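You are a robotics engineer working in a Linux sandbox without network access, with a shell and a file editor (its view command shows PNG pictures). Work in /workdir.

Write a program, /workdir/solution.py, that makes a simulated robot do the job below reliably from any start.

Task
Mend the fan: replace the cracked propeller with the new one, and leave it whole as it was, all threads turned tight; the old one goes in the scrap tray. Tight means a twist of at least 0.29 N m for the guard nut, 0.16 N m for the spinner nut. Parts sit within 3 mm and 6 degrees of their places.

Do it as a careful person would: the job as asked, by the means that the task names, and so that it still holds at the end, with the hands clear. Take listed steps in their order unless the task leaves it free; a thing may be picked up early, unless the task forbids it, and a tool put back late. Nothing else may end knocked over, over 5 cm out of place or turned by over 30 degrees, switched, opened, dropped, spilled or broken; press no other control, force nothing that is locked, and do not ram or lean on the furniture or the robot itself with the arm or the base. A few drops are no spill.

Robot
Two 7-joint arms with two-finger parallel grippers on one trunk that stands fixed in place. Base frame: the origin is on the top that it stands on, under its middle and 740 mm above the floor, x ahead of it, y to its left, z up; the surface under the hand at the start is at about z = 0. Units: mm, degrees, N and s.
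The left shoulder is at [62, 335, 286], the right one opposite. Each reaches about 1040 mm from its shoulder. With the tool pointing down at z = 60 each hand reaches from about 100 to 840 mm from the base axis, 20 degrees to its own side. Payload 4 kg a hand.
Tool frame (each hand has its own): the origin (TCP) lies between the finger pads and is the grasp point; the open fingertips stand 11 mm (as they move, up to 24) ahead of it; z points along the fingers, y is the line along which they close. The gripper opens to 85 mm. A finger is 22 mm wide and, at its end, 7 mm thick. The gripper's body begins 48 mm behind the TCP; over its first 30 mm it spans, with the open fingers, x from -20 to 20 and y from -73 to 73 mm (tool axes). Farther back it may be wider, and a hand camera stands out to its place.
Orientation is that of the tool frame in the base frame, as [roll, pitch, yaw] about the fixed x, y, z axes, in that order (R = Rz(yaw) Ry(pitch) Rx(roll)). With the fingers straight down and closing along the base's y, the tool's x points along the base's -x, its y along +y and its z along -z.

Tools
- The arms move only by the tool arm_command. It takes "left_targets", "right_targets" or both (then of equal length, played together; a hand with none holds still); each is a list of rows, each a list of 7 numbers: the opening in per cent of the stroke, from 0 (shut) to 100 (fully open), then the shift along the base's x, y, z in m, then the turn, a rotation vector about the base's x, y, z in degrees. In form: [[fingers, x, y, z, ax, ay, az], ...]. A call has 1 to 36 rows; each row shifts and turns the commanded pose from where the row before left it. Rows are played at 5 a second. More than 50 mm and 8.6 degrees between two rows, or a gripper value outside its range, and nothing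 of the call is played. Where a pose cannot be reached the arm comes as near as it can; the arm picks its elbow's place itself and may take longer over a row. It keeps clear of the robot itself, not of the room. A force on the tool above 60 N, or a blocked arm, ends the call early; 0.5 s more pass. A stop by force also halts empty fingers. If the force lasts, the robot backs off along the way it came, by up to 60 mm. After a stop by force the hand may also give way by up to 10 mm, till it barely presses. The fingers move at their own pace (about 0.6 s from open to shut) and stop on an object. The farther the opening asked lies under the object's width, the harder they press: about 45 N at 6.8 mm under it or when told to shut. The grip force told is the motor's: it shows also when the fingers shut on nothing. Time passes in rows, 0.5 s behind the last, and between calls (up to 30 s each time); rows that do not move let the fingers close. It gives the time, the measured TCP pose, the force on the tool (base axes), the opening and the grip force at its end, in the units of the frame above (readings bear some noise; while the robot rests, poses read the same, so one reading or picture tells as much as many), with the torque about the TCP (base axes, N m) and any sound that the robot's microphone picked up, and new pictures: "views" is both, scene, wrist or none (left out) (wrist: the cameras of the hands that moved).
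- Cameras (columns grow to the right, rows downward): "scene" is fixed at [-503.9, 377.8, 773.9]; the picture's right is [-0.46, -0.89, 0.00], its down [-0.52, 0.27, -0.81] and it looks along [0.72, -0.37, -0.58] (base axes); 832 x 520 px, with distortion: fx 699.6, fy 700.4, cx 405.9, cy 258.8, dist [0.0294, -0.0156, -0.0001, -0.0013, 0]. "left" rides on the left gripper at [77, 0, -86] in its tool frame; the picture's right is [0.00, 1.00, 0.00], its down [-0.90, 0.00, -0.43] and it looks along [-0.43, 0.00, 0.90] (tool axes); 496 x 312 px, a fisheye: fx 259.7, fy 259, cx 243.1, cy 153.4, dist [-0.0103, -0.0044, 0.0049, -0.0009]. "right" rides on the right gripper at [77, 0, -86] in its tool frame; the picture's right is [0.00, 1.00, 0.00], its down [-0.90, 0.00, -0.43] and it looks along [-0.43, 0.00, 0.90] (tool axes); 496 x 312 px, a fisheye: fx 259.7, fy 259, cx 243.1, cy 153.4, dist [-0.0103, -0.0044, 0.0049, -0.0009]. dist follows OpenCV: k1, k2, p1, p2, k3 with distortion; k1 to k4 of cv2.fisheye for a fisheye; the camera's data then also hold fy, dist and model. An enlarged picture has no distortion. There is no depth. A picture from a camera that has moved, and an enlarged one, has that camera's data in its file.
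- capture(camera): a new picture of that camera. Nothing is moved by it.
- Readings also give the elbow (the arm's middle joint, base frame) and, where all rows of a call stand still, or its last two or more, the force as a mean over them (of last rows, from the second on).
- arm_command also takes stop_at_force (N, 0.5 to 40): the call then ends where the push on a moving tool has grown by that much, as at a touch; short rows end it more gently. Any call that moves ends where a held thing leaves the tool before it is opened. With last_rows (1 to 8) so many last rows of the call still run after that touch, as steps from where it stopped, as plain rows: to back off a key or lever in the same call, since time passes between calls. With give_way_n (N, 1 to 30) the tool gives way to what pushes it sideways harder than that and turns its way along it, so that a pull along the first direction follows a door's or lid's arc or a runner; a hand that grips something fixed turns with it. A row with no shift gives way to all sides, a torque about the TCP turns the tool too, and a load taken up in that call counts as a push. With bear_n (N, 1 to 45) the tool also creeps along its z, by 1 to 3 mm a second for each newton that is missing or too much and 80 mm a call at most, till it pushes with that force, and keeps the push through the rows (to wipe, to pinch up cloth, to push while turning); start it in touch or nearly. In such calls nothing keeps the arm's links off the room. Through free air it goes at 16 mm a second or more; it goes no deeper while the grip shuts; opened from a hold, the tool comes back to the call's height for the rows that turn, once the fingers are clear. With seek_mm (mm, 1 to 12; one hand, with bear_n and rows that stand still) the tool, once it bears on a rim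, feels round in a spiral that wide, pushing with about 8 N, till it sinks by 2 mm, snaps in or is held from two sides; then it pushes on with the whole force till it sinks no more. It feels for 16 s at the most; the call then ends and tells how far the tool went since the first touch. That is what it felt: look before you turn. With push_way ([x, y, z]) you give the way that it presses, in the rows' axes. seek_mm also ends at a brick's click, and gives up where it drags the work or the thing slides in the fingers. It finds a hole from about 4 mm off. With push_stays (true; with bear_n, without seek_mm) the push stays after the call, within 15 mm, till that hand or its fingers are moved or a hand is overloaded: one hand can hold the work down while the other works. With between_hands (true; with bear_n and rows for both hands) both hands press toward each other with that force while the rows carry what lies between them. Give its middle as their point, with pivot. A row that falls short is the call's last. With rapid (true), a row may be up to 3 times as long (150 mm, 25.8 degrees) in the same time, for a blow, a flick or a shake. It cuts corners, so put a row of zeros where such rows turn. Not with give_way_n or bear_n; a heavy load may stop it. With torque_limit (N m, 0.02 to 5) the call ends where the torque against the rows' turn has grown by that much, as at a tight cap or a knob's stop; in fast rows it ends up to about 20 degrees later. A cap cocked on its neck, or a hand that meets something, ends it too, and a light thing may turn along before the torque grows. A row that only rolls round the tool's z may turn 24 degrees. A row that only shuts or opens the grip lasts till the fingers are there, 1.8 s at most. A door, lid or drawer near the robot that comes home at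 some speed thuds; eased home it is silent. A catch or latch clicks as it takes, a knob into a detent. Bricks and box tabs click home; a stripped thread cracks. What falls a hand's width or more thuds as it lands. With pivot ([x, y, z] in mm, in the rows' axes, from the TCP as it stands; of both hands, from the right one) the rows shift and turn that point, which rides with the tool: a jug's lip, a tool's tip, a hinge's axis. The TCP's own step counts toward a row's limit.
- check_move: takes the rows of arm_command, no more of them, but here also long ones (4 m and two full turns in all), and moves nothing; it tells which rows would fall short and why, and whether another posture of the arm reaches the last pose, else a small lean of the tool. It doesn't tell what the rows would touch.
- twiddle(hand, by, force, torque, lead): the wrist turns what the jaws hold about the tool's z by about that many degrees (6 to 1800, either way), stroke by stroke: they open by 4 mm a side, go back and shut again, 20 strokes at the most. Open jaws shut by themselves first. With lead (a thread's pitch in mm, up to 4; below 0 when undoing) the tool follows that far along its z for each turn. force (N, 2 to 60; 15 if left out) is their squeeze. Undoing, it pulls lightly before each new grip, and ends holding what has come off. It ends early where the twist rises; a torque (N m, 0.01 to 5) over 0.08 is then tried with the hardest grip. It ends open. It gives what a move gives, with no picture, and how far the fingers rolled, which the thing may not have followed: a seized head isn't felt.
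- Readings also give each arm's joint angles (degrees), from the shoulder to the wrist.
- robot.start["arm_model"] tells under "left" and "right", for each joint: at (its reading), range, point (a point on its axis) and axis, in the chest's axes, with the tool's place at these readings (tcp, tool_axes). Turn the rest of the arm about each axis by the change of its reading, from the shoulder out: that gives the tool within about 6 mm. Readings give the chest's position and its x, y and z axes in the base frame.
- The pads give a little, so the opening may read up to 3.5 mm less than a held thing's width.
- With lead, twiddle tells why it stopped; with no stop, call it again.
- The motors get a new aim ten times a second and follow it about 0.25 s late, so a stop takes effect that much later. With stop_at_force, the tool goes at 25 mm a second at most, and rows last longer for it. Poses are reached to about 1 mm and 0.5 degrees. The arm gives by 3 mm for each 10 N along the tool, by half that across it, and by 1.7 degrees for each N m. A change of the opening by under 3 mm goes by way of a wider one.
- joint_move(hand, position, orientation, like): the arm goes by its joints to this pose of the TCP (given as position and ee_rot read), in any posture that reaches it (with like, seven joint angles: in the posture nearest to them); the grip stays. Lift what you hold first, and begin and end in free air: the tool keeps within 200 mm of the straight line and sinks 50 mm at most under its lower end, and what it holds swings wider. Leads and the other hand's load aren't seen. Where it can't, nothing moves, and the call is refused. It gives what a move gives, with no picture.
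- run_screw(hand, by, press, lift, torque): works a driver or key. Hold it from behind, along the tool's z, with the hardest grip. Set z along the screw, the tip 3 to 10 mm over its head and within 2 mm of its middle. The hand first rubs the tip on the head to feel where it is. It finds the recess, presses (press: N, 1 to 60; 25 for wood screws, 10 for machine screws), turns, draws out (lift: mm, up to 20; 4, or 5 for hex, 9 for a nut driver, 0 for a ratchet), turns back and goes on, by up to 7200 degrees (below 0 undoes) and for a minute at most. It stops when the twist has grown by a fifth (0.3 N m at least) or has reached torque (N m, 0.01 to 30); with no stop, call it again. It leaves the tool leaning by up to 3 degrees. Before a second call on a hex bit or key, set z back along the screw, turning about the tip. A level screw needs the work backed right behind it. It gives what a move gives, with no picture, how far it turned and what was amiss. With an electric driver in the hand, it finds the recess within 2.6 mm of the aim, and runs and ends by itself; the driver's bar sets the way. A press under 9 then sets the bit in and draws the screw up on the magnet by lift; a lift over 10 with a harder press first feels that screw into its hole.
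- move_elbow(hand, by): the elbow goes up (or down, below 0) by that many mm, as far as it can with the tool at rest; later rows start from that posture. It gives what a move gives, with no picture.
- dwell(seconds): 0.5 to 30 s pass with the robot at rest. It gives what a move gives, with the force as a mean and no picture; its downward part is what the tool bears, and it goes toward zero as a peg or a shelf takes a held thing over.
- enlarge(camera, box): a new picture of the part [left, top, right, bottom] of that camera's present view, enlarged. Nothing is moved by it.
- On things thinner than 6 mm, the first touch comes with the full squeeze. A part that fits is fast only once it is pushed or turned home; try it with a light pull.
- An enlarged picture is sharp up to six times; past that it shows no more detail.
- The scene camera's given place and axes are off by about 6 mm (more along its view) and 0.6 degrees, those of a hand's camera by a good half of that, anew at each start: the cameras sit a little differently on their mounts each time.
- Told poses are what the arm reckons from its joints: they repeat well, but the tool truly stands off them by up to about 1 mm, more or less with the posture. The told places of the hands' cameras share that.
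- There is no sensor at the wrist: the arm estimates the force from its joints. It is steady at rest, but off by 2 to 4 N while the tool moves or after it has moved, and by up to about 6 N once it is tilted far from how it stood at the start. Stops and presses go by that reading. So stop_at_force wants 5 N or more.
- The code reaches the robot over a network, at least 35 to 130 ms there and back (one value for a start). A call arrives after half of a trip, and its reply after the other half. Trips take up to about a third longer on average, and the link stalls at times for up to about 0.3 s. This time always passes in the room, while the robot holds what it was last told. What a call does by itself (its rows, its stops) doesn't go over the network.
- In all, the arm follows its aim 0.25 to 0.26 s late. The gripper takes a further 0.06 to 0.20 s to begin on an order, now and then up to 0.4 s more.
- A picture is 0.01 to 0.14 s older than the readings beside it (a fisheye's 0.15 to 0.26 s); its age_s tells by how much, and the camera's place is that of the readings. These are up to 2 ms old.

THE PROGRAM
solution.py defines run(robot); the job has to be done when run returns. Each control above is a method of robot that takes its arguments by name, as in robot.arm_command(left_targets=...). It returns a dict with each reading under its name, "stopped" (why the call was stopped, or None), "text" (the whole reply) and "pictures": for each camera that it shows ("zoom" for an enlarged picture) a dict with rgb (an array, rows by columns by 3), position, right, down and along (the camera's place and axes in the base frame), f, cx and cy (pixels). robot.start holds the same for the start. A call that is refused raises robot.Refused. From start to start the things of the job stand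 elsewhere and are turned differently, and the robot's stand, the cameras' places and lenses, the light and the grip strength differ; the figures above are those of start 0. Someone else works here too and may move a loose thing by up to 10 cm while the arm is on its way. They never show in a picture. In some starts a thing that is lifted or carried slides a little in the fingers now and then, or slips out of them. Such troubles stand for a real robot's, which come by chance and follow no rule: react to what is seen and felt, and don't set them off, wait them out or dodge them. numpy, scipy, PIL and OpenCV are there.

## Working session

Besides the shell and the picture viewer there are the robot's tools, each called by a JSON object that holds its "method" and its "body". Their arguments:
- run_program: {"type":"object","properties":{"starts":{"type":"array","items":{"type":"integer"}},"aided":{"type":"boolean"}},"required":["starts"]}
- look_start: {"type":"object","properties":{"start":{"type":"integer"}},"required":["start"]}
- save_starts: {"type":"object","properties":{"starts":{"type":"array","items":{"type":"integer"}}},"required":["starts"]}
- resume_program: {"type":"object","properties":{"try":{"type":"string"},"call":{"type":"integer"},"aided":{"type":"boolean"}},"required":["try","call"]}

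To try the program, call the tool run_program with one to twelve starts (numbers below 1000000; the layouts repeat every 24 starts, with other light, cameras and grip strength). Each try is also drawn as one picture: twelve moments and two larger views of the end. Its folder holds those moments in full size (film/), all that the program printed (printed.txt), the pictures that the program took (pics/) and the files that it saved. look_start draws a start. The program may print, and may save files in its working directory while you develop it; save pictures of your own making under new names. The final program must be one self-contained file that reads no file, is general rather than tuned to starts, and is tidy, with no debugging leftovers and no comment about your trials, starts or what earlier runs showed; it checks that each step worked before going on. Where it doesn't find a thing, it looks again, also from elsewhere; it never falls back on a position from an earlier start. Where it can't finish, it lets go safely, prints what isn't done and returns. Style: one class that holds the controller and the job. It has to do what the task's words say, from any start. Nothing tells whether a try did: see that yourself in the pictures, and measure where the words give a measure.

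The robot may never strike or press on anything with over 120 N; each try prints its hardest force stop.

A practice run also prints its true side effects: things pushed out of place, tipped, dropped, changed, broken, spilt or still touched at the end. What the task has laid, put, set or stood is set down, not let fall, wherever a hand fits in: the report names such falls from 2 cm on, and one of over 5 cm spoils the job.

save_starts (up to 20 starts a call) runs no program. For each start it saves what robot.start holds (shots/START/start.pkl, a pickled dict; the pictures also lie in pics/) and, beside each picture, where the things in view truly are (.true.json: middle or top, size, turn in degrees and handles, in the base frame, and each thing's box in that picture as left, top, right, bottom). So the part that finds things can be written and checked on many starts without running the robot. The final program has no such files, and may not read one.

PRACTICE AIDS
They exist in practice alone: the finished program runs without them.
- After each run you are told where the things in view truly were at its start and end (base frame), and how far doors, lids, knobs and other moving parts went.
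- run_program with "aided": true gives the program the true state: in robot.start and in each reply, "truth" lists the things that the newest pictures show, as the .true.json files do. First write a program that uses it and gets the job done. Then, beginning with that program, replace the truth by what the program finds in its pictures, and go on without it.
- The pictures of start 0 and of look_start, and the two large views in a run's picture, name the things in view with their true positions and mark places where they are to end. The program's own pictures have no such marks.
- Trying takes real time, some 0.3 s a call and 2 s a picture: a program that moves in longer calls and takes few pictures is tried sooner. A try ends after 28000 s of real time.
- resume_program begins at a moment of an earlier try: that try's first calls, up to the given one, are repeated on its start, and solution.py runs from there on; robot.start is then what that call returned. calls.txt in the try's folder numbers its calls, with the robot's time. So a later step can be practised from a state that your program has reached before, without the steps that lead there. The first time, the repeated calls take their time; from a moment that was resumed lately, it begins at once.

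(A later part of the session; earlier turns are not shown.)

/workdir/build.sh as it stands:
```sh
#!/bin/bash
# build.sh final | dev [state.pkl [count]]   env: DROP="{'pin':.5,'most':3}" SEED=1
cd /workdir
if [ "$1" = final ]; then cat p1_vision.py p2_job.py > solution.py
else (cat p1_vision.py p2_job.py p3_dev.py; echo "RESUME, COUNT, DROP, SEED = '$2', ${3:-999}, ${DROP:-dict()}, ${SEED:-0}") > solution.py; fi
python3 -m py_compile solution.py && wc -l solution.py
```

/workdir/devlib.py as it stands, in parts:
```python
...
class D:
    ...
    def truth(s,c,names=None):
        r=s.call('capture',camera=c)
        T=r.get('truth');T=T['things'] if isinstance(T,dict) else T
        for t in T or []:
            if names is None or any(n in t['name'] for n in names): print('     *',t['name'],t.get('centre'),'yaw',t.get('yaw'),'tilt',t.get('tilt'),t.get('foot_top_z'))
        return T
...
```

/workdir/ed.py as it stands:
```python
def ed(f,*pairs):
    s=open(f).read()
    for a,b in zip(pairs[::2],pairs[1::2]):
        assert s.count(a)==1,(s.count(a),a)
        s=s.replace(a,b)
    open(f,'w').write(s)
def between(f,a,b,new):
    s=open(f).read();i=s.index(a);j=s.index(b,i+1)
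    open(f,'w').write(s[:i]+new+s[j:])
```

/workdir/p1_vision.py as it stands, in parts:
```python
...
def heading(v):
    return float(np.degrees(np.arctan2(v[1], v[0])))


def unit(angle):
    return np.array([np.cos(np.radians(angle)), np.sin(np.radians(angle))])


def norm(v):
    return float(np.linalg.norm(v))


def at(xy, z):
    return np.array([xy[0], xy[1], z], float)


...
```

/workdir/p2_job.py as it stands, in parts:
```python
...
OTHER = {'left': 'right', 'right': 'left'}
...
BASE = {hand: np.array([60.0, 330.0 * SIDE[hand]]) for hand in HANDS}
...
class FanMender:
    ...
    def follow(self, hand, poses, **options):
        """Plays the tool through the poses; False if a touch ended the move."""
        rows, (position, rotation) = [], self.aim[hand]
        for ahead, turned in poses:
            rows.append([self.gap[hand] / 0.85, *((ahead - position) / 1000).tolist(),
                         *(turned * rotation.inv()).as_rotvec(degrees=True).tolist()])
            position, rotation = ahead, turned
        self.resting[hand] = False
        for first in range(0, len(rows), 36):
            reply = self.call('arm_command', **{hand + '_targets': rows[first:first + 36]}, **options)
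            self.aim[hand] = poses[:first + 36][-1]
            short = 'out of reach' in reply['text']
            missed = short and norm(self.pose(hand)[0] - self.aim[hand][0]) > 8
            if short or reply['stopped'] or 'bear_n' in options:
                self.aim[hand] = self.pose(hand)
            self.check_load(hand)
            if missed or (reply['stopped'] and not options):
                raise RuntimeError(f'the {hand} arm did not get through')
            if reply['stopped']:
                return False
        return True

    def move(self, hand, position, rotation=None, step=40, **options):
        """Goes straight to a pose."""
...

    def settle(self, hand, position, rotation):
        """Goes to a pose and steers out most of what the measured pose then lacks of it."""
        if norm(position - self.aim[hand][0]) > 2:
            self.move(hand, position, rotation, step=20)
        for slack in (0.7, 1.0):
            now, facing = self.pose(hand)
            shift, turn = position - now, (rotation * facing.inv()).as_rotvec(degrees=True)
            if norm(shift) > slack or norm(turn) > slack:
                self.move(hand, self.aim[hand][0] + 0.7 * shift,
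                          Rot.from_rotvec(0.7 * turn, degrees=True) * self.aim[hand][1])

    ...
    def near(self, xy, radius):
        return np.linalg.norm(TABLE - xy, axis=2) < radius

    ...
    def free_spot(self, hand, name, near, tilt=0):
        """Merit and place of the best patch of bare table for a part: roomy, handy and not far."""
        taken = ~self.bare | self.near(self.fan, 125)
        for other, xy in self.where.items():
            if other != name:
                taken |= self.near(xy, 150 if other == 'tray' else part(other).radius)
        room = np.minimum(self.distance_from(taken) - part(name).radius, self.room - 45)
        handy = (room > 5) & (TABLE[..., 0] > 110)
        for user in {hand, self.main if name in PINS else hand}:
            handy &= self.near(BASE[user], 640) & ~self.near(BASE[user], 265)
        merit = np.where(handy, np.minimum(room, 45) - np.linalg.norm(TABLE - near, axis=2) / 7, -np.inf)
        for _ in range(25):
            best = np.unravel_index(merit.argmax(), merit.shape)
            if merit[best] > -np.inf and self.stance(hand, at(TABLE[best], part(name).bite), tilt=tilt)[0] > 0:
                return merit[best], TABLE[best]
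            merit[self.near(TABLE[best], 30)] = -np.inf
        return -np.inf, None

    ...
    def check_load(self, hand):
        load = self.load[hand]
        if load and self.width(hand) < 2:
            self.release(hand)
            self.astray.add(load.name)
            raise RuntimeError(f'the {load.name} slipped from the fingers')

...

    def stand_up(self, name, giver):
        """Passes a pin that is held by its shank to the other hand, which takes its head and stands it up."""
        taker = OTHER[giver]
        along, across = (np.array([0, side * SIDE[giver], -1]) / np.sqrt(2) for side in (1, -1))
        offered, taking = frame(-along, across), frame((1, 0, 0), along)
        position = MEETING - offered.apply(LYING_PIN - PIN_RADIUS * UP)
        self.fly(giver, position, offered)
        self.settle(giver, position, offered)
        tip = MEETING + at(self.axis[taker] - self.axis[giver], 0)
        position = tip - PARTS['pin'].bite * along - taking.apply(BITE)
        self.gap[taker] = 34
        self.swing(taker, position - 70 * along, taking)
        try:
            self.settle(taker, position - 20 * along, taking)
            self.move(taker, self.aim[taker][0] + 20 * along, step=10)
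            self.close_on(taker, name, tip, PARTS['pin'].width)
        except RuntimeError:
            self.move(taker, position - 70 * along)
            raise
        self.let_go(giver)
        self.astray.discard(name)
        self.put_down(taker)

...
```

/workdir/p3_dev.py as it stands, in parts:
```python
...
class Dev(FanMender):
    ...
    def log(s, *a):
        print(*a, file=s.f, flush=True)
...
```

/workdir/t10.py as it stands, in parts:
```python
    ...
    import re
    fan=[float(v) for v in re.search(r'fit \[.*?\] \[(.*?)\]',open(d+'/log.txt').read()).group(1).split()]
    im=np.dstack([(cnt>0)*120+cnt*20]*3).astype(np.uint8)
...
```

View /workdir/runs/023_start54/film.png

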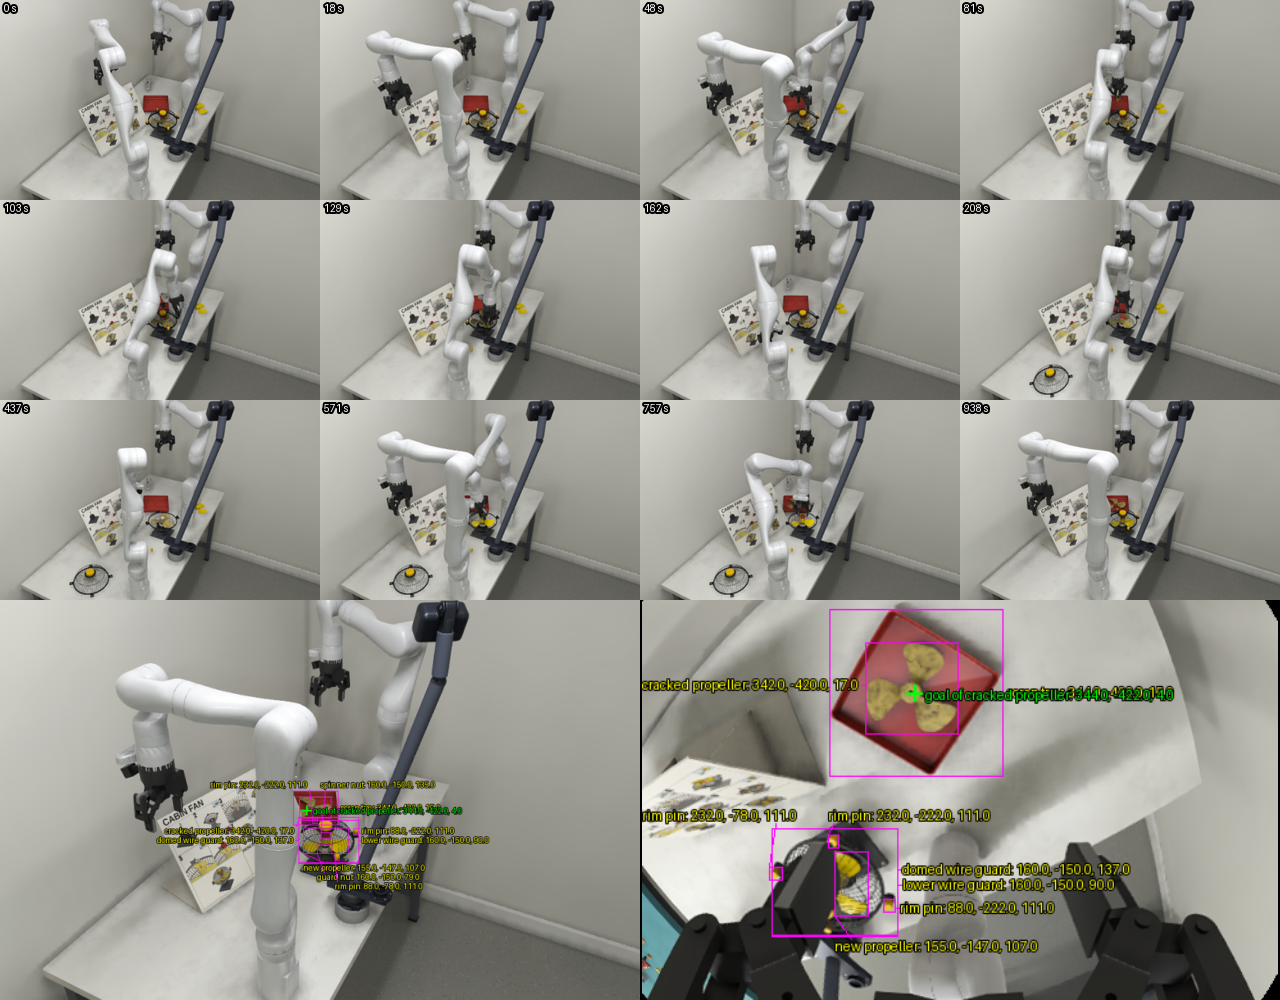

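```bash
cd /workdir && python3 - <<'E'
from ed import *
f='p2_job.py'
ed(f,"""            self.check_load(hand)
            if missed or (reply['stopped'] and not options):
""","""            self.check_load(hand)
            if missed and 'would meet' in reply['text'] and not options:
                self.sidestep(hand)
            if missed or (reply['stopped'] and not options):
""",
"""    def settle(self, hand""",'''    def sidestep(self, hand):
        """Edges away from the robot's mast or other arm, which has held the hand up."""
        position = self.aim[hand][0]
        post = min(np.zeros(2), BASE[OTHER[hand]], key=lambda xy: norm(xy - position[:2]))
        self.move(hand, position + at(20 * unit(heading(position[:2] - post)), 0), stop_at_force=8)

    def settle(self, hand''',
"handy &= self.near(BASE[user], 640) & ~self.near(BASE[user], 265)","handy &= self.near(BASE[user], 640) & ~self.near(BASE[user], 265) & ~self.near(BASE[OTHER[user]], 190)")
E
DROP="{'pin':.65}" SEED=1 ./build.sh dev '' 19
```

```text
1370 solution.py
```

{"method": "run_program", "body": {"starts": [57,30,27,40], "aided": true}}

```text
start 57: the program ran to its end; ended at 439 s after 249 calls; force stops 0; side effects: none; picture: runs/024_start57/film.png
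truly, at the start (base frame, mm): lower wire guard middle [160.0, -50.0, 90.0], turned -90.0 degrees; new propeller middle [-17.0, -164.0, 13.0], turned 5.0 degrees; thrust washer middle [160.0, -50.0, 123.0], turned -90.0 degrees; domed wire guard middle [160.0, -50.0, 137.0], turned -90.0 degrees; guard nut middle [160.0, -50.0, 79.0], turned -90.0 degrees; spinner nut middle [160.0, -50.0, 135.0], turned -90.0 degrees; rim pin middle [232.0, -122.0, 111.0], turned -90.0 degrees; rim pin middle [232.0, 22.0, 111.0], turned -90.0 degrees; rim pin middle [88.0, 22.0, 111.0], turned -90.0 degrees; rim pin middle [88.0, -122.0, 111.0], turned -90.0 degrees; cracked propeller middle [157.0, -55.0, 107.0], turned -90.0 degrees; scrap top [308.0, -333.0, 4.0], turned -118.0 degrees; torch middle [530.0, -550.0, 22.0], turned -65.0 degrees; leaflet middle [475.0, 63.0, 133.0], turned -99.0 degrees
truly, at the end (base frame, mm): lower wire guard middle [160.0, -50.0, 90.0], turned -90.0 degrees; new propeller middle [-17.0, -164.0, 13.0], turned 5.0 degrees; domed wire guard middle [160.0, -50.0, 137.0], turned -90.0 degrees; guard nut middle [160.0, -50.0, 79.0], turned -90.0 degrees; spinner nut middle [160.0, -50.0, 135.0], turned -90.0 degrees; rim pin middle [292.0, 134.0, 14.0], turned 70.0 degrees; rim pin middle [305.0, -21.0, 8.0], turned 4.0 degrees; rim pin middle [272.0, 164.0, 14.0], turned -113.0 degrees; rim pin middle [221.0, 114.0, 14.0], turned 82.0 degrees; cracked propeller middle [157.0, -55.0, 107.0], turned -90.0 degrees; scrap top [308.0, -333.0, 4.0], turned -118.0 degrees; scrap tray middle [308.0, -333.0, 15.0], turned -118.0 degrees
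take the pin 4 off: the pin 4 slipped from the fingers
take the pin 1 off: the pin 1 slipped from the fingers
recover the pin 1: the right arm did not get through
recover the pin 1: the fingers did not shut on the pin 1
recover the pin 1: the fingers did not shut on the pin 1
recover the pin 1: the fingers did not shut on the pin 1
recover the pin 1: no hand can reach the pin 1
recover the pin 1: no hand can reach the pin 1
Not done: recover the pin 1 and what follows. Not on the fan: new propeller, pin 1, pin 2, pin 3, pin 4.
calls 249 pics 48 t 439.1 dev drops 2

start 30: the program ran to its end; ended at 710 s after 373 calls; force stops 0; side effects: none; picture: runs/024_start30/film.png
truly, at the start (base frame, mm): lower wire guard middle [160.0, -150.0, 90.0], turned -90.0 degrees; new propeller middle [51.0, -520.0, 13.0], turned 23.0 degrees; domed wire guard middle [160.0, -150.0, 137.0], turned -90.0 degrees; guard nut middle [160.0, -150.0, 79.0], turned -90.0 degrees; spinner nut middle [160.0, -150.0, 135.0], turned -90.0 degrees; rim pin middle [232.0, -222.0, 111.0], turned -90.0 degrees; rim pin middle [232.0, -78.0, 111.0], turned -90.0 degrees; rim pin middle [88.0, -78.0, 111.0], turned -90.0 degrees; rim pin middle [88.0, -222.0, 111.0], turned -90.0 degrees; cracked propeller middle [157.0, -155.0, 107.0], turned -90.0 degrees; scrap top [344.0, -422.0, 4.0], turned -63.0 degrees; scrap tray middle [344.0, -422.0, 15.0], turned -63.0 degrees; leaflet middle [428.0, -18.0, 133.0], turned -102.0 degrees; torch middle [530.0, -650.0, 22.0], turned -65.0 degrees
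truly, at the end (base frame, mm): lower wire guard middle [160.0, -150.0, 90.0], turned -90.0 degrees; new propeller middle [51.0, -520.0, 13.0], turned 23.0 degrees; domed wire guard middle [160.0, -150.0, 137.0], turned -90.0 degrees; guard nut middle [160.0, -150.0, 79.0], turned -90.0 degrees; spinner nut middle [160.0, -150.0, 135.0], turned -90.0 degrees; rim pin middle [242.0, 117.0, 6.0], turned 135.0 degrees; rim pin middle [232.0, -78.0, 111.0], turned -90.0 degrees; rim pin middle [88.0, -78.0, 111.0], turned -90.0 degrees; rim pin middle [249.0, 86.0, 8.0], turned -137.0 degrees; cracked propeller middle [157.0, -155.0, 107.0], turned -90.0 degrees; scrap top [351.0, -415.0, 4.0], turned -63.0 degrees; leaflet middle [428.0, -18.0, 133.0], turned -102.0 degrees
take the pin 4 off: the pin 4 slipped from the fingers
recover the pin 4: the fingers did not shut on the pin 4
recover the pin 4: the fingers did not shut on the pin 4
take the pin 3 off: the pin 3 slipped from the fingers
recover the pin 3: no hand can reach the pin 3
clear the hands: the right arm did not get through
The fan is mended.
calls 373 pics 64 t 709.5 dev drops 2

start 27: the program ran to its end; ended at 555 s after 335 calls; force stops 0; side effects: none; picture: runs/024_start27/film.png
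truly, at the start (base frame, mm): lower wire guard middle [160.0, 50.0, 90.0], turned -90.0 degrees; new propeller middle [26.0, -172.0, 13.0], turned 55.0 degrees; domed wire guard middle [160.0, 50.0, 137.0], turned -90.0 degrees; guard nut middle [160.0, 50.0, 79.0], turned -90.0 degrees; spinner nut middle [160.0, 50.0, 135.0], turned -90.0 degrees; rim pin middle [232.0, -22.0, 111.0], turned -90.0 degrees; rim pin middle [232.0, 122.0, 111.0], turned -90.0 degrees; rim pin middle [88.0, 122.0, 111.0], turned -90.0 degrees; rim pin middle [88.0, -22.0, 111.0], turned -90.0 degrees; cracked propeller middle [157.0, 45.0, 107.0], turned -90.0 degrees; scrap top [338.0, -136.0, 4.0], turned -60.0 degrees; leaflet middle [442.0, 373.0, 133.0], turned -101.0 degrees; scrap tray middle [338.0, -136.0, 15.0], turned -60.0 degrees
truly, at the end (base frame, mm): lower wire guard middle [160.0, 50.0, 90.0], turned -90.0 degrees; new propeller middle [26.0, -172.0, 13.0], turned 55.0 degrees; domed wire guard middle [160.0, 50.0, 137.0], turned -90.0 degrees; guard nut middle [160.0, 50.0, 79.0], turned -90.0 degrees; spinner nut middle [160.0, 50.0, 135.0], turned -90.0 degrees; rim pin middle [222.0, 230.0, 8.0], turned 164.0 degrees; rim pin middle [502.0, 7.0, 14.0], turned -54.0 degrees; rim pin middle [359.0, 68.0, 14.0], turned -172.0 degrees; rim pin middle [443.0, 51.0, 14.0], turned -82.0 degrees; cracked propeller middle [157.0, 45.0, 107.0], turned -90.0 degrees; scrap top [338.0, -136.0, 4.0], turned -60.0 degrees; leaflet middle [442.0, 373.0, 133.0], turned -101.0 degrees
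take the pin 4 off: the pin 4 slipped from the fingers
take the pin 3 off: the pin 3 slipped from the fingers
take the pin 2 off: the pin 2 slipped from the fingers
recover the pin 2: the pin 2 slipped from the fingers
recover the pin 2: the right arm did not get through
take the pin 1 off: the pin 1 slipped from the fingers
The fan is mended.
calls 335 pics 52 t 555.3 dev drops 4

start 40: the program ran to its end; ended at 262 s after 147 calls; force stops 0; side effects: none; picture: runs/024_start40/film.png
truly, at the start (base frame, mm): lower wire guard middle [160.0, 150.0, 90.0], turned -90.0 degrees; new propeller middle [-9.0, -162.0, 13.0], turned -137.0 degrees; thrust washer middle [160.0, 150.0, 123.0], turned -90.0 degrees; domed wire guard middle [160.0, 150.0, 137.0], turned -90.0 degrees; guard nut middle [160.0, 150.0, 79.0], turned -90.0 degrees; spinner nut middle [160.0, 150.0, 135.0], turned -90.0 degrees; rim pin middle [232.0, 78.0, 111.0], turned -90.0 degrees; rim pin middle [232.0, 222.0, 111.0], turned -90.0 degrees; rim pin middle [88.0, 222.0, 111.0], turned -90.0 degrees; rim pin middle [88.0, 78.0, 111.0], turned -90.0 degrees; cracked propeller middle [157.0, 145.0, 107.0], turned -90.0 degrees; scrap top [217.0, -98.0, 4.0], turned -95.0 degrees; leaflet middle [454.0, 375.0, 133.0], turned -103.0 degrees; scrap tray middle [217.0, -98.0, 15.0], turned -95.0 degrees
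truly, at the end (base frame, mm): lower wire guard middle [160.0, 150.0, 90.0], turned -90.0 degrees; new propeller middle [-9.0, -162.0, 13.0], turned -137.0 degrees; domed wire guard middle [160.0, 150.0, 137.0], turned -90.0 degrees; guard nut middle [160.0, 150.0, 79.0], turned -90.0 degrees; spinner nut middle [160.0, 150.0, 135.0], turned -90.0 degrees; rim pin middle [433.0, 16.0, 8.0], turned -129.0 degrees; rim pin middle [232.0, 222.0, 111.0], turned -90.0 degrees; rim pin middle [88.0, 222.0, 111.0], turned -90.0 degrees; rim pin middle [390.0, 35.0, 14.0], turned -153.0 degrees; cracked propeller middle [157.0, 145.0, 107.0], turned -90.0 degrees; scrap top [334.0, -84.0, 4.0], turned -131.0 degrees; scrap tray middle [334.0, -84.0, 15.0], turned -131.0 degrees; leaflet middle [454.0, 375.0, 133.0], turned -103.0 degrees; torch middle [530.0, -350.0, 22.0], turned -65.0 degrees
take the pin 3 off: the pin 3 slipped from the fingers
recover the pin 3: the fingers did not shut on the pin 3
recover the pin 3: the fingers did not shut on the pin 3
recover the pin 3: the fingers did not shut on the pin 3
recover the pin 3: the left arm did not get through
recover the pin 3: the left arm did not get through
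recover the pin 3: the left arm did not get through
clear the hands: the left arm did not get through
Not done: recover the pin 3 and what follows. Not on the fan: new propeller, pin 3, pin 4.
calls 147 pics 29 t 261.6 dev drops 1
```

```bash
cd /workdir && cat > sm.sh <<'E'
#!/bin/bash
# sm.sh run [from] : step summary
python3 - "$@" <<'P'
import sys,glob,re
L=open(glob.glob(f'runs/{sys.argv[1]}*')[0]+'/log.txt').read().split('\n')
frm=int(sys.argv[2]) if len(sys.argv)>2 else 28; to=int(sys.argv[3]) if len(sys.argv)>3 else 9999
n=0;truth='';name=''
K={'pin':'rim pin','dome':'domed','washer':'thrust','nut':'spinner','old':'cracked','new':'new pro'}
for l in L:
    m=re.match(r'(\d+) ',l)
    if m: n=int(m.group(1))
    if l.startswith('      *'): truth=l[8:]
    if not frm<=n<=to: continue
    if l.startswith('====='): name=next((v for k,v in K.items() if k in l),''); print(re.sub(r' wall \d+ t [\d.]+','',l[3:]))
    elif l.startswith('   located'): print(l.replace('array',''),'| true',[t[8:] for t in truth.split(' | ') if t.startswith(name) and ', 111]' not in t])
    elif l.startswith(('!!!','###','   put','Trace','  File')) or 'Error' in l: print(l[:150])
    elif 'close_on>grip' in l and ' w ' in l:
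        if 'fetch' in l or 'shank' in l or 'stand_up' in l: print('   ',n,re.sub(r' F \[.*?\]','',l.split(' ',3)[3]).replace('close_on>','')[:170])
    elif 'would meet' in l or 'out of reach' in l: print('   ',n,re.sub(r' F \[.*?\]','',l.split(' ',3)[3]).replace('hand out of reach, approached as far as the arm can','')[:290])
P
E
chmod +x sm.sh; ./sm.sh 024_start57; ./sm.sh 024_start40
```

```text
== find the tray and the new propeller call 29
== take the pin 4 off call 29
##### dev drop of pin 4 row 2
!!!!! the pin 4 slipped from the fingers
== recover the pin 4 call 42
   located pin 4 ('left', ([253.73,  14.07,   7.37])) | true ['[252, 12, 6] 141 t70']
    61 r fetch>grip  p [259.6, 21.6, 31.3] r [-179.9, 20.0, 59.5] w 15.9 q [54, 49, -11, 93, 8, 59, -8]  
   put pin 4 [280.06  90.28] bias None astray {'pin 4'}
== recover the pin 4 call 71
   located pin 4 ('right', ([280.64,  86.63,   7.78])) | true ['[280, 81, 8] -178 t90']
    84 r take_by_shank>grip  p [281.2, 61.6, 25.4] r [-179.9, 0.0, 92.6] w 5.6 q [49, 43, -17, 105, 20, 34, 14]  
    92 l stand_up>grip  p [378.6, 28.6, 378.1] r [134.9, 0.2, -0.2] w 15.6 q [14, 5, -1, 105, -49, 66, 5]  
   put pin 4 [280.14  89.79] bias [ 0.67 -0.11 -0.  ] astray set()
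== take the pin 3 off call 103
   put pin 3 [220.39 114.3 ] bias [ 1.19 -0.27 -0.  ] astray set()
== take the pin 2 off call 121
   put pin 2 [270.94 164.65] bias [ 0.04 -0.83 -0.  ] astray set()
== take the pin 1 off call 139
##### dev drop of pin 1 row 0
!!!!! the pin 1 slipped from the fingers
== recover the pin 1 call 151
   located pin 1 ('left', ([289.68, 132.74,   5.43])) | true ['[292, 134, 14] 70 t180', '[272, 15, 8] -1 t90', '[272, 164, 14] -113 t0', '[221, 114, 14] 82 t0']
    162 r logged>recover>fetch>fly  p [327.0, 40.3, 334.4] r [-179.9, 26.3, 66.7] w 50.0 q [59, 41, 5, 47, 2, 118, 13]  ['right : row 12 (row 12: joint 6 at its end (1 is at the shoulder); short by 6.0 mm and 1.0 degrees)']
!!!!! the right arm did not get through
== recover the pin 1 call 162
   located pin 1 ('left', ([269.76,  19.46,   9.31])) | true ['[292, 134, 14] 70 t180', '[272, 15, 8] -1 t90', '[272, 164, 14] -113 t0', '[221, 114, 14] 82 t0']
    177 r fetch>grip  p [271.9, 25.5, 28.3] r [179.9, 19.9, 67.4] w 18.0 q [55, 50, -10, 91, 10, 60, -2]  
   put pin 1 [290.17  44.6 ] bias None astray {'pin 1'}
== recover the pin 1 call 186
   located pin 1 ('left', ([291.48,  46.51,   8.79])) | true ['[292, 134, 14] 70 t180', '[295, 42, 8] 19 t90', '[272, 164, 14] -113 t0', '[221, 114, 14] 82 t0']
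    200 r fetch>grip  p [291.6, 46.7, 29.3] r [-179.9, 0.0, 71.6] w 0.0 q [52, 41, -10, 107, 12, 33, 3]  
    201 r fetch>grip  p [291.6, 46.7, 29.2] r [180.0, 0.0, 71.6] w 50.4 q [52, 41, -10, 107, 12, 33, 3]  
!!!!! the fingers did not shut on the pin 1
== recover the pin 1 call 202
   located pin 1 ('left', ([303.09, -17.37,   8.12])) | true ['[292, 134, 14] 70 t180', '[305, -21, 8] 4 t90', '[272, 164, 14] -113 t0', '[221, 114, 14] 82 t0']
    217 r fetch>grip  p [285.5, 37.3, 90.0] r [-179.9, 34.9, 108.4] w 0.0 q [65, 52, -13, 80, 28, 82, 20]  
    218 r fetch>grip  p [285.5, 37.3, 90.0] r [-179.9, 35.0, 108.4] w 50.4 q [65, 52, -13, 80, 28, 82, 20]  
!!!!! the fingers did not shut on the pin 1
== recover the pin 1 call 219
   located pin 1 ('right', ([306.11, -15.29,   9.45])) | true ['[292, 134, 14] 70 t180', '[305, -21, 8] 4 t90', '[272, 164, 14] -113 t0', '[221, 114, 14] 82 t0']
    233 r fetch>grip  p [305.5, 6.0, 67.2] r [-180.0, 20.0, 93.5] w 0.0 q [50, 45, -18, 94, 24, 63, 13]  
    234 r fetch>grip  p [305.5, 6.1, 67.2] r [-180.0, 20.0, 93.5] w 50.4 q [50, 45, -18, 94, 24, 63, 13]  
!!!!! the fingers did not shut on the pin 1
== recover the pin 1 call 235
   located pin 1 ('right', ([305.98, -15.11,   8.53])) | true ['[292, 134, 14] 70 t180', '[305, -21, 8] 4 t90', '[272, 164, 14] -113 t0', '[221, 114, 14] 82 t0']
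!!!!! no hand can reach the pin 1
== recover the pin 1 call 242
   located pin 1 ('right', ([306.13, -15.13,   8.97])) | true ['[292, 134, 14] 70 t180', '[305, -21, 8] 4 t90', '[272, 164, 14] -113 t0', '[221, 114, 14] 82 t0']
!!!!! no hand can reach the pin 1
== clear the hands call 248
== clear the hands call 248
== find the tray and the new propeller call 28
== take the pin 4 off call 28
   put pin 4 [345.26  70.29] bias [ 0.73 -0.79 -0.  ] astray set()
== take the pin 3 off call 45
##### dev drop of pin 3 row 5
!!!!! the pin 3 slipped from the fingers
== recover the pin 3 call 56
   located pin 3 ('left', ([249.5 ,  14.77,  10.03])) | true ['[346, 70, 14] 99 t0', '[249, 15, 14] -180 t180']
    68 l fetch>grip  p [253.9, -2.2, 56.4] r [179.8, 20.2, -78.0] w 0.0 q [56, 44, -11, 97, 14, 60, 3]  ['head pan, tilt: [-1.4, 63.8]']
    69 l fetch>grip  p [253.9, -2.2, 56.6] r [179.7, 20.3, -78.1] w 50.0 q [56, 44, -11, 97, 14, 60, 4]  ['head pan, tilt: [-1.4, 63.8]']
!!!!! the fingers did not shut on the pin 3
== recover the pin 3 call 70
   located pin 3 ('right', ([249.64,  16.28,   4.94])) | true ['[346, 70, 14] 99 t0', '[249, 15, 14] -180 t180']
    85 l fetch>grip  p [257.3, 0.1, 56.3] r [-179.8, 19.3, -67.8] w 0.0 q [54, 44, -11, 98, 11, 59, -2]  ['head pan, tilt: [-1.4, 63.8]']
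    86 l fetch>grip  p [257.4, -0.3, 56.2] r [-179.8, 19.3, -67.8] w 50.0 q [54, 44, -11, 98, 11, 59, -2]  ['head pan, tilt: [-1.4, 63.8]']
!!!!! the fingers did not shut on the pin 3
== recover the pin 3 call 87
   located pin 3 ('right', ([249.8 ,  16.75,   7.52])) | true ['[346, 70, 14] 99 t0', '[249, 15, 14] -180 t180']
    101 l fetch>grip  p [257.5, 11.8, 31.1] r [-179.2, 19.9, -59.2] w 17.6 q [52, 46, -10, 99, 9, 55, -8]  ['head pan, tilt: [-1.4, 63.8]']
   put pin 3 [395.4   20.01] bias None astray {'pin 3'}
== recover the pin 3 call 109
   located pin 3 ('left', ([372.71, 108.32,   5.61])) | true ['[373, 108, 14] -170 t180', '[390, 35, 14] -153 t180']
    121 l fetch>grip  p [368.1, 102.8, 26.8] r [-179.9, 19.7, -121.2] w 15.7 q [43, 42, -12, 114, 43, 40, 32]  ['head pan, tilt: [-1.4, 63.8]']
   put pin 3 [400.21  29.54] bias None astray {'pin 3'}
== recover the pin 3 call 129
   located pin 3 ('left', ([390.47,  35.23,   9.04])) | true ['[433, 16, 8] -129 t90', '[390, 35, 14] -153 t180']
    141 l fetch>grip  p [408.1, 16.2, 54.5] r [-179.8, 29.8, -47.0] w 0.0 q [39, 60, -9, 65, 8, 86, -1]  ['head pan, tilt: [-1.4, 63.8]']
    142 l fetch>grip  p [408.1, 16.2, 54.5] r [-179.8, 29.8, -47.0] w 50.5 q [39, 60, -9, 65, 8, 86, -1]  ['head pan, tilt: [-1.4, 63.8]']
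!!!!! the fingers did not shut on the pin 3
== recover the pin 3 call 143
    144 l locate>lookouts>rise>move  p [434.4, -12.8, 243.8] r [-179.8, 29.7, -47.0] w 50.5 q [44, 55, 0, 37, 2, 118, 4]  ['left : row 4 (row 4: joint 6 at its end (1 is at the shoulder); short by 11.0 mm and 0.0 degrees)', 'head pan, tilt: [-1.4, 63.8]']
!!!!! the left arm did not get through
== recover the pin 3 call 144
    145 l locate>lookouts>rise>move  p [434.4, -12.4, 247.9] r [-179.8, 29.1, -47.0] w 50.5 q [43, 55, 0, 37, 2, 117, 4]  ['left : row 1 (row 1: joint 6 at its end (1 is at the shoulder); short by 36.0 mm and 0.0 degrees)', 'head pan, tilt: [-1.4, 63.8]']
!!!!! the left arm did not get through
== recover the pin 3 call 145
    146 l locate>lookouts>rise>move  p [434.1, -11.9, 251.3] r [-179.8, 29.1, -47.0] w 50.5 q [43, 54, 0, 37, 2, 117, 4]  ['left : row 1 (row 1: joint 6 at its end (1 is at the shoulder); short by 34.0 mm and 0.0 degrees)', 'head pan, tilt: [-1.4, 63.8]']
!!!!! the left arm did not get through
== clear the hands call 146
    147 l logged>rest>rise>move  p [432.8, -10.8, 263.1] r [-179.4, 28.1, -46.8] w 50.5 q [42, 53, -6, 38, 6, 118, 2]  ['left : row 1 (row 1: joint 6 at its end (1 is at the shoulder); short by 24.0 mm and 1.0 degrees)', 'head pan, tilt: [-1.4, 63.8]']
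!!!!! the left arm did not get through
== clear the hands call 147
```

```bash
cd /workdir && grep -E "^(19[6-9]|21[3-6]|23[0-2]) t=" runs/024_start57/log.txt | sed -E 's/arm_com //; s/STOP stopped in row ([0-9]+) .*/TOUCH\1/; s/ q \[[^]]*\]//' | cut -c1-200; echo; grep -E "^(6[4-7]|8[2-4]|13[8-9]|140) t=" runs/024_start40/log.txt | sed -E 's/arm_com //; s/STOP stopped in row ([0-9]+) .*/TOUCH\1/; s/ q \[[^]]*\]//' | cut -c1-200; ./sm.sh 024_start30 | cut -c1-220
```

```text
196 t=352.9 r logged>recover>fetch>fly  p [291.6, 46.8, 292.4] r [-179.8, 0.0, 71.7] F [0.7, -0.2, -0.2] w 50.0  
197 t=354.9 r recover>fetch>fly>move  p [291.0, 46.3, 79.7] r [-179.9, 0.0, 71.7] F [-0.2, 1.2, 0.4] w 50.0  
198 t=355.9 r recover>fetch>settle>move  p [291.4, 46.8, 79.7] r [-179.9, -0.1, 71.6] F [0.8, -0.1, -0.7] w 50.0  
199 t=358.9 r logged>recover>fetch>move {'stop_at_force': 8} p [291.5, 46.6, 29.1] r [-179.9, 0.0, 71.6] F [0.7, -0.3, 1.2] w 50.0  
213 t=389.4 r logged>recover>fetch>fly  p [278.1, 59.1, 203.0] r [-179.8, 35.1, 108.4] F [0.8, -1.6, -0.8] w 50.4  
214 t=390.6 r recover>fetch>fly>move  p [278.3, 58.9, 123.5] r [-179.8, 35.0, 108.4] F [1.7, -2.4, -0.1] w 50.4  
215 t=393.4 r logged>recover>fetch>move {'stop_at_force': 8} p [286.9, 35.8, 88.5] r [-179.6, 35.0, 108.4] F [1.2, -1.3, 1.3] w 50.4 TOUCH11
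216 t=394.3 r logged>recover>fetch>move  p [285.5, 37.3, 90.0] r [-179.9, 35.0, 108.4] F [0.6, -0.8, -1.5] w 50.4  
230 t=413.6 r recover>fetch>settle>move  p [304.6, 22.2, 112.1] r [179.9, 20.1, 93.4] F [-0.1, -0.7, 0.1] w 50.4  
231 t=416.8 r logged>recover>fetch>move {'stop_at_force': 8} p [306.5, 5.4, 65.0] r [-179.9, 19.9, 93.5] F [0.2, -2.2, 1.0] w 50.4 TOUCH13
232 t=417.7 r logged>recover>fetch>move  p [305.5, 6.0, 67.3] r [-180.0, 20.0, 93.5] F [-0.1, -1.9, -0.2] w 50.4  

65 t=108.5 l logged>recover>fetch>fly  p [257.1, -22.2, 112.8] r [179.8, 20.3, -78.1] F [-2.4, -0.9, 0.3] w 50.5  ['head pan, tilt: [-1.4, 63.8]']
66 t=112.2 l logged>recover>fetch>move {'stop_at_force': 8} p [253.7, -1.5, 52.2] r [179.7, 20.3, -78.1] F [0.8, -0.5, 2.1] w 50.5 TOUCH16
67 t=113.2 l logged>recover>fetch>move  p [253.7, -1.5, 54.4] r [179.8, 20.3, -78.1] F [-0.3, -0.6, -0.8] w 50.5  ['head pan, tilt: [-1.4, 63.8]']
82 t=144.3 l recover>fetch>settle>move  p [263.4, -18.3, 111.1] r [-179.7, 20.0, -67.7] F [-1.7, 1.0, 2.9] w 49.7  ['head pan, tilt: [-1.4, 63.8]']
83 t=148.0 l logged>recover>fetch>move {'stop_at_force': 8} p [255.5, 2.3, 50.5] r [179.9, 19.8, -67.8] F [-2.2, -0.7, 2.7] w 50.0 TOUCH16
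84 t=149.0 l logged>recover>fetch>move  p [255.4, 1.0, 51.2] r [-179.9, 19.7, -67.8] F [-1.6, -0.7, 0.5] w 50.0  ['head pan, tilt: [-1.4, 63.8]']
138 t=247.1 l recover>fetch>settle>move  p [435.1, -12.2, 121.8] r [-179.8, 29.8, -46.5] F [-1.1, 1.3, -0.4] w 50.5  ['head pan, tilt: [-1.4, 63.8]']
139 t=251.4 l logged>recover>fetch>move {'stop_at_force': 8} p [407.8, 17.5, 53.7] r [-179.9, 29.8, -46.6] F [-1.3, 0.6, 4.3] w 50.5 TOUCH19
140 t=252.4 l logged>recover>fetch>move  p [407.9, 16.1, 54.4] r [-179.8, 29.8, -46.6] F [-0.7, 0.2, 1.4] w 50.5  ['head pan, tilt: [-1.4, 63.8]']
== find the tray and the new propeller call 29
== take the pin 4 off call 29
##### dev drop of pin 4 row 0
!!!!! the pin 4 slipped from the fingers
== recover the pin 4 call 44
   located pin 4 ('left', ([ 207.46, -110.66,  104.42])) | true ['[305, -322, 8] -54 t90']
    58 r fetch>grip  p [207.6, -110.9, 173.7] r [-179.8, -0.1, 64.9] w 0.0 q [46, 6, -10, 129, 1, 45, 8]  
    59 r fetch>grip  p [207.4, -110.7, 173.6] r [179.9, 0.3, 64.9] w 49.6 q [46, 6, -10, 129, 2, 46, 7]  
!!!!! the fingers did not shut on the pin 4
== recover the pin 4 call 60
   located pin 4 ('right', ([ 309.04, -320.17,    8.91])) | true ['[305, -322, 8] -54 t90']
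    103 r fetch>grip  p [309.8, -320.6, 53.8] r [-179.8, -0.2, -34.7] w 0.0 q [4, 24, 3, 142, -6, 14, -30]  
    104 r fetch>grip  p [310.1, -320.7, 53.3] r [-179.8, -0.1, -34.7] w 50.4 q [4, 25, 3, 142, -6, 14, -30]  
!!!!! the fingers did not shut on the pin 4
== recover the pin 4 call 105
   located pin 4 ('right', ([ 290.36, -296.59,    5.89])) | true ['[287, -298, 8] 129 t90']
    116 r fetch>grip  p [297.3, -298.4, 26.5] r [-179.9, 20.2, -20.8] w 18.1 q [10, 38, 16, 128, -26, 38, 6]  
   put pin 4 [230.29  20.47] bias None astray {'pin 4'}
== recover the pin 4 call 125
   located pin 4 ('right', ([224.62,  22.6 ,   7.34])) | true ['[225, 18, 8] -173 t90']
    137 r fetch>grip  p [222.6, 28.9, 26.6] r [-179.9, 20.0, 114.4] w 17.2 q [69, 46, -10, 101, 24, 52, 20]  
   put pin 4 [210.43  50.31] bias None astray {'pin 4'}
== recover the pin 4 call 145
   located pin 4 ('right', ([210.74,  51.45,   6.78])) | true ['[207, 49, 8] 141 t90']
    160 r take_by_shank>grip  p [195.5, 33.8, 25.0] r [-180.0, 0.0, 51.1] w 5.7 q [67, 38, -4, 118, 6, 25, -24]  
    169 l stand_up>grip  p [379.8, 29.5, 378.0] r [134.8, 0.3, -0.1] w 15.5 q [6, 5, -9, 105, -48, 66, 5]  
   put pin 4 [229.83  19.8 ] bias [0.96 0.25 0.  ] astray set()
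== take the pin 3 off call 180
##### dev drop of pin 3 row 4
!!!!! the pin 3 slipped from the fingers
== recover the pin 3 call 192
   located pin 3 ('right', ([270.86, 105.11,   9.63])) | true ['[271, 106, 14] -166 t180', '[276, -10, 8] -120 t90']
    207 l fetch>grip  p [263.5, 98.9, 27.8] r [180.0, 30.0, -138.8] w 16.0 q [49, 48, -36, 126, 66, 59, 0]  
   put pin 3 [229.49  89.31] bias None astray {'pin 3'}
== recover the pin 3 call 216
   located pin 3 ('right', ([242.18, 111.54,   8.39])) | true ['[244, 117, 6] 112 t69', '[276, -10, 8] -120 t90']
    233 l fetch>grip  p [242.4, 112.1, 28.6] r [180.0, -0.2, -107.4] w 15.5 q [42, 32, -10, 136, 24, 13, 33]  
   put pin 3 [239.64 109.57] bias None astray {'pin 3'}
== recover the pin 3 call 242
   located pin 3 ('right', ([238.42, 108.33,   7.7 ])) | true ['[238, 114, 6] 134 t70', '[276, -10, 8] -120 t90']
    257 l fetch>grip  p [238.2, 108.2, 27.8] r [-179.9, 0.1, -106.6] w 15.5 q [43, 32, -10, 136, 25, 13, 30]  
   put pin 3 [240.9  109.57] bias None astray {'pin 3'}
== recover the pin 3 call 266
   located pin 3 ('right', ([242.1 , 109.87,   6.99])) | true ['[242, 116, 6] 157 t71', '[276, -10, 8] -120 t90']
    282 l fetch>grip  p [242.6, 110.1, 27.5] r [-179.9, 0.1, -107.5] w 16.8 q [42, 32, -10, 136, 25, 13, 32]  
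   put pin 3 [239.9 109.8] bias None astray {'pin 3'}
== recover the pin 3 call 291
   located pin 3 ('right', ([240.7 , 110.33,   7.14])) | true ['[240, 116, 6] 158 t71', '[276, -10, 8] -120 t90']
    306 l fetch>grip  p [240.8, 110.8, 27.0] r [-179.7, 0.0, -107.3] w 15.5 q [44, 32, -9, 137, 24, 12, 33]  
   put pin 3 [239.97 109.76] bias None astray {'pin 3'}
== recover the pin 3 call 315
   located pin 3 ('right', ([241.47, 109.44,   5.93])) | true ['[241, 115, 6] 157 t71', '[276, -10, 8] -120 t90']
    331 l fetch>grip  p [241.5, 109.6, 25.9] r [-180.0, -0.1, -107.4] w 16.0 q [43, 32, -9, 136, 23, 13, 34]  
   put pin 3 [239.56 110.15] bias None astray {'pin 3'}
== recover the pin 3 call 340
   located pin 3 ('right', ([272.56,  -8.66,   7.69])) | true ['[242, 117, 6] 135 t70', '[276, -10, 8] -120 t90']
!!!!! no hand can reach the pin 3
== recover the pin 3 call 349
   located pin 3 ('left', ([271.77,  -8.8 ,   8.59])) | true ['[242, 117, 6] 135 t70', '[276, -10, 8] -120 t90']
    364 r fetch>grip  p [268.6, 1.2, 25.8] r [179.9, 35.0, 111.5] w 18.9 q [69, 54, -7, 92, 28, 68, 18]  
   put pin 3 [244.56  86.26] bias None astray {'pin 3'}
== clear the hands call 372
== clear the hands call 372
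    373 r logged>rest>rise>move  p [240.4, 122.6, 262.3] r [-180.0, 34.9, 96.1] w 50.4 q [82, 53, 20, 42, 1, 117, 31]  ['right : row 6 (row 6: joint 6 at its end (1 is at the shoulder); short by 24.0 mm and 0.0 degrees)'
!!!!! the right arm did not get through
```

```bash
cd /workdir && ./sm.sh 024_start27 | cut -c1-220
```

```text
== find the tray and the new propeller call 28
== take the pin 4 off call 28
##### dev drop of pin 4 row 12
!!!!! the pin 4 slipped from the fingers
== recover the pin 4 call 41
   located pin 4 ('right', ([236.  , 233.71,   8.57])) | true ['[239, 228, 7] 5 t76']
    54 r fetch>grip  p [236.1, 234.1, 29.1] r [180.0, 0.0, 92.0] w 15.6 q [56, 60, -36, 72, 36, 59, -4]  
   put pin 4 [225.02 225.07] bias None astray {'pin 4'}
== recover the pin 4 call 63
   located pin 4 ('right', ([224.38, 228.77,   8.47])) | true ['[225, 223, 8] -1 t90']
    78 r take_by_shank>grip  p [224.5, 204.6, 25.8] r [179.9, -0.2, 89.1] w 5.6 q [55, 57, -34, 81, 36, 53, -9]  
    87 l stand_up>grip  p [381.6, 28.4, 378.0] r [135.1, -0.1, -0.1] w 15.6 q [26, 5, 12, 105, -50, 67, 6]  
   put pin 4 [443.93  48.85] bias [2.93 0.57 0.  ] astray set()
== take the pin 3 off call 99
##### dev drop of pin 3 row 7
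!!!!! the pin 3 slipped from the fingers
== recover the pin 3 call 114
   located pin 3 ('right', ([222.1 , 245.45,   6.91])) | true ['[221, 240, 8] 153 t90', '[443, 51, 14] -82 t0']
    129 r take_by_shank>grip  p [211.5, 223.5, 25.1] r [-180.0, 0.0, 63.2] w 5.2 q [64, 55, -20, 77, 21, 51, -26]  
    136 l stand_up>grip  p [381.9, 28.6, 378.6] r [134.8, 0.0, -0.3] w 16.0 q [-2, 6, -18, 105, -47, 65, 4]  
   put pin 3 [359.11  65.61] bias [2.6  0.77 0.  ] astray set()
== take the pin 2 off call 148
##### dev drop of pin 2 row 3
!!!!! the pin 2 slipped from the fingers
== recover the pin 2 call 161
   located pin 2 ('right', ([247.57, 229.01,   8.02])) | true ['[246, 224, 6] -40 t70', '[359, 68, 14] -172 t0', '[443, 51, 14] -82 t0']
    173 r fetch>grip  p [247.9, 228.4, 28.8] r [179.8, 0.1, 88.4] w 17.9 q [58, 58, -27, 73, 28, 56, -2]  
   put pin 2 [224.94 225.7 ] bias None astray {'pin 2'}
== recover the pin 2 call 182
   located pin 2 ('right', ([223.55, 224.91,   7.52])) | true ['[225, 219, 6] -6 t71', '[359, 68, 14] -172 t0', '[443, 51, 14] -82 t0']
    196 r take_by_shank>grip  p [223.9, 204.5, 25.3] r [180.0, 0.0, 87.8] w 5.6 q [59, 54, -25, 81, 26, 51, -4]  
!!!!! the pin 2 slipped from the fingers
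== recover the pin 2 call 197
!!!!! the right arm did not get through
== recover the pin 2 call 198
   located pin 2 ('right', ([231.34, 221.53,   7.58])) | true ['[231, 216, 6] -7 t70', '[359, 68, 14] -172 t0', '[443, 51, 14] -82 t0']
    213 r take_by_shank>grip  p [225.0, 202.0, 25.8] r [-179.9, 0.1, 68.9] w 5.6 q [62, 53, -20, 81, 21, 49, -19]  
    221 l stand_up>grip  p [381.4, 28.4, 378.5] r [135.0, 0.3, 0.0] w 17.6 q [11, 5, -4, 105, -48, 66, 4]  
   put pin 2 [500.3    4.75] bias [1.5  1.67 0.  ] astray set()
== take the pin 1 off call 233
##### dev drop of pin 1 row 8
!!!!! the pin 1 slipped from the fingers
== recover the pin 1 call 245
   located pin 1 ('right', ([222.48, 292.93,   4.78])) | true ['[224, 297, 8] -178 t90', '[502, 7, 14] -54 t0', '[359, 68, 14] -172 t0', '[443, 51, 14] -82 t0']
    259 r fetch>grip  p [222.1, 292.9, 24.8] r [179.9, 0.0, 75.3] w 16.8 q [68, 63, -18, 57, 18, 62, -10]  
   put pin 1 [220.57 226.01] bias None astray {'pin 1'}
== recover the pin 1 call 268
   located pin 1 ('right', ([219.28, 225.55,   8.34])) | true ['[221, 231, 8] 175 t90', '[502, 7, 14] -54 t0', '[359, 68, 14] -172 t0', '[443, 51, 14] -82 t0']
    281 r fetch>grip  p [219.1, 225.9, 29.2] r [-180.0, -0.1, 70.8] w 17.2 q [64, 55, -19, 76, 20, 52, -17]  
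   put pin 1 [220.07 225.61] bias None astray {'pin 1'}
== recover the pin 1 call 290
   located pin 1 ('right', ([217.93, 225.81,   6.46])) | true ['[220, 231, 8] 173 t90', '[502, 7, 14] -54 t0', '[359, 68, 14] -172 t0', '[443, 51, 14] -82 t0']
    302 r fetch>grip  p [217.7, 225.6, 26.9] r [179.8, -0.1, 71.2] w 16.0 q [63, 55, -22, 76, 23, 52, -19]  
   put pin 1 [220.11 225.27] bias None astray {'pin 1'}
== recover the pin 1 call 311
   located pin 1 ('right', ([218.87, 225.29,   6.72])) | true ['[222, 231, 8] 165 t90', '[502, 7, 14] -54 t0', '[359, 68, 14] -172 t0', '[443, 51, 14] -82 t0']
    324 r fetch>grip  p [219.2, 225.6, 26.8] r [179.9, -0.1, 70.7] w 15.6 q [62, 56, -22, 76, 24, 53, -20]  
   put pin 1 [219.65 225.22] bias None astray {'pin 1'}
== clear the hands call 333
== clear the hands call 333
```

```bash
cd /workdir && grep -E "^(19[3-9]) t=" -A1 runs/024_start27/log.txt | sed -E 's/arm_com //; s/ q \[[^]]*\]//' | cut -c1-330; grep -E "^(10[1-4]) t=" -A1 runs/024_start40/log.txt | sed -E 's/arm_com //; s/ q \[[^]]*\]//' | cut -c1-230; grep -n -A1 -E "^(7[0-9]|10[6-9]|11[0-4]) (enl|cap)" runs/024_start40/log.txt | grep -o 'scrap t[^|]*' | uniq
```

```text
194 t=332.2 r recover>take_by_shank>settle>move  p [223.6, 203.9, 46.7] r [180.0, 0.1, 87.8] F [1.3, -0.9, -0.6] w 27.6  
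195 t=334.0 r recover>take_by_shank>lower>move {'stop_at_force': 6} p [223.8, 204.5, 25.3] r [180.0, 0.0, 87.8] F [1.0, -0.7, 0.0] w 27.6  
196 t=335.5 r take_by_shank>close_on>close_on>grip  p [223.9, 204.5, 25.3] r [180.0, 0.0, 87.8] F [1.1, -0.2, -0.5] w 5.6  
   load pin 2 [ 1.6 -0.  25.3] foot [223.65 206.11   0.  ]
197 t=337.1 r recover>take_by_shank>lift>move  p [223.9, 203.8, 40.7] r [179.9, 0.0, 87.8] F [1.5, 0.2, -1.2] w 0.0  
      + held [12.5  6.6 34.7] tilt 70 at [231.0, 216.0, 6.0]
--
198 t=337.9 r locate>lookouts>rise>move  p [224.0, 204.5, 41.5] r [179.9, -0.1, 87.8] F [0.2, -0.2, -0.8] w 0.0 STOP stopped in row 1 (right hand): the held thing left the tool; the commanded pose is now the measured one 
!!!!! the right arm did not get through
--
199 t=340.3 r locate>lookouts>rise>move  p [223.6, 203.6, 322.5] r [180.0, 0.0, 87.8] F [1.6, -0.6, -1.1] w 0.0  
200 t=341.9 r locate>locate>lookouts>fly  p [214.9, 175.3, 328.9] r [180.0, -6.0, 72.8] F [0.6, -0.9, -0.9] w 84.8  
101 t=191.7 l fetch>close_on>close_on>grip  p [257.5, 11.8, 31.1] r [-179.2, 19.9, -59.2] F [6.4, 1.8, 12.0] w 17.6  ['head pan, tilt: [-1.4, 63.8]']
   load pin 3 [ 6.71  0.   42.59] foot [249.18  16.4  -11.29]
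102 t=194.5 l logged>recover>fetch>move  p [268.5, -14.4, 110.2] r [-179.6, 20.0, -58.1] F [-1.4, -0.7, -2.3] w 13.5  ['head pan, tilt: [-1.4, 63.8]']
      + held [-7.8 -1.9 24.4] tilt 152 at [262.0, 0.0, 90.0]
103 t=196.5 l fetch>put_down>put_down>fly  p [399.6, 15.3, 87.0] r [-179.7, 20.2, -43.1] F [-3.4, 0.3, -0.8] w 13.2  ['head pan, tilt: [-1.4, 63.8]']
      + held [-8.5 -1.9 24.4] tilt 152 at [389.0, 28.0, 67.0]
104 t=197.5 l put_down>put_down>fly>move  p [399.9, 14.9, 79.6] r [-179.7, 20.2, -43.1] F [-1.4, 0.1, 0.7] w 13.2  ['head pan, tilt: [-1.4, 63.8]']
      + held [-8.4 -2.7 24. ] tilt 152 at [390.0, 28.0, 60.0]
scrap t [227, -96, 15] -96 t0
scrap t [345, -68, 15] -132 t0
```

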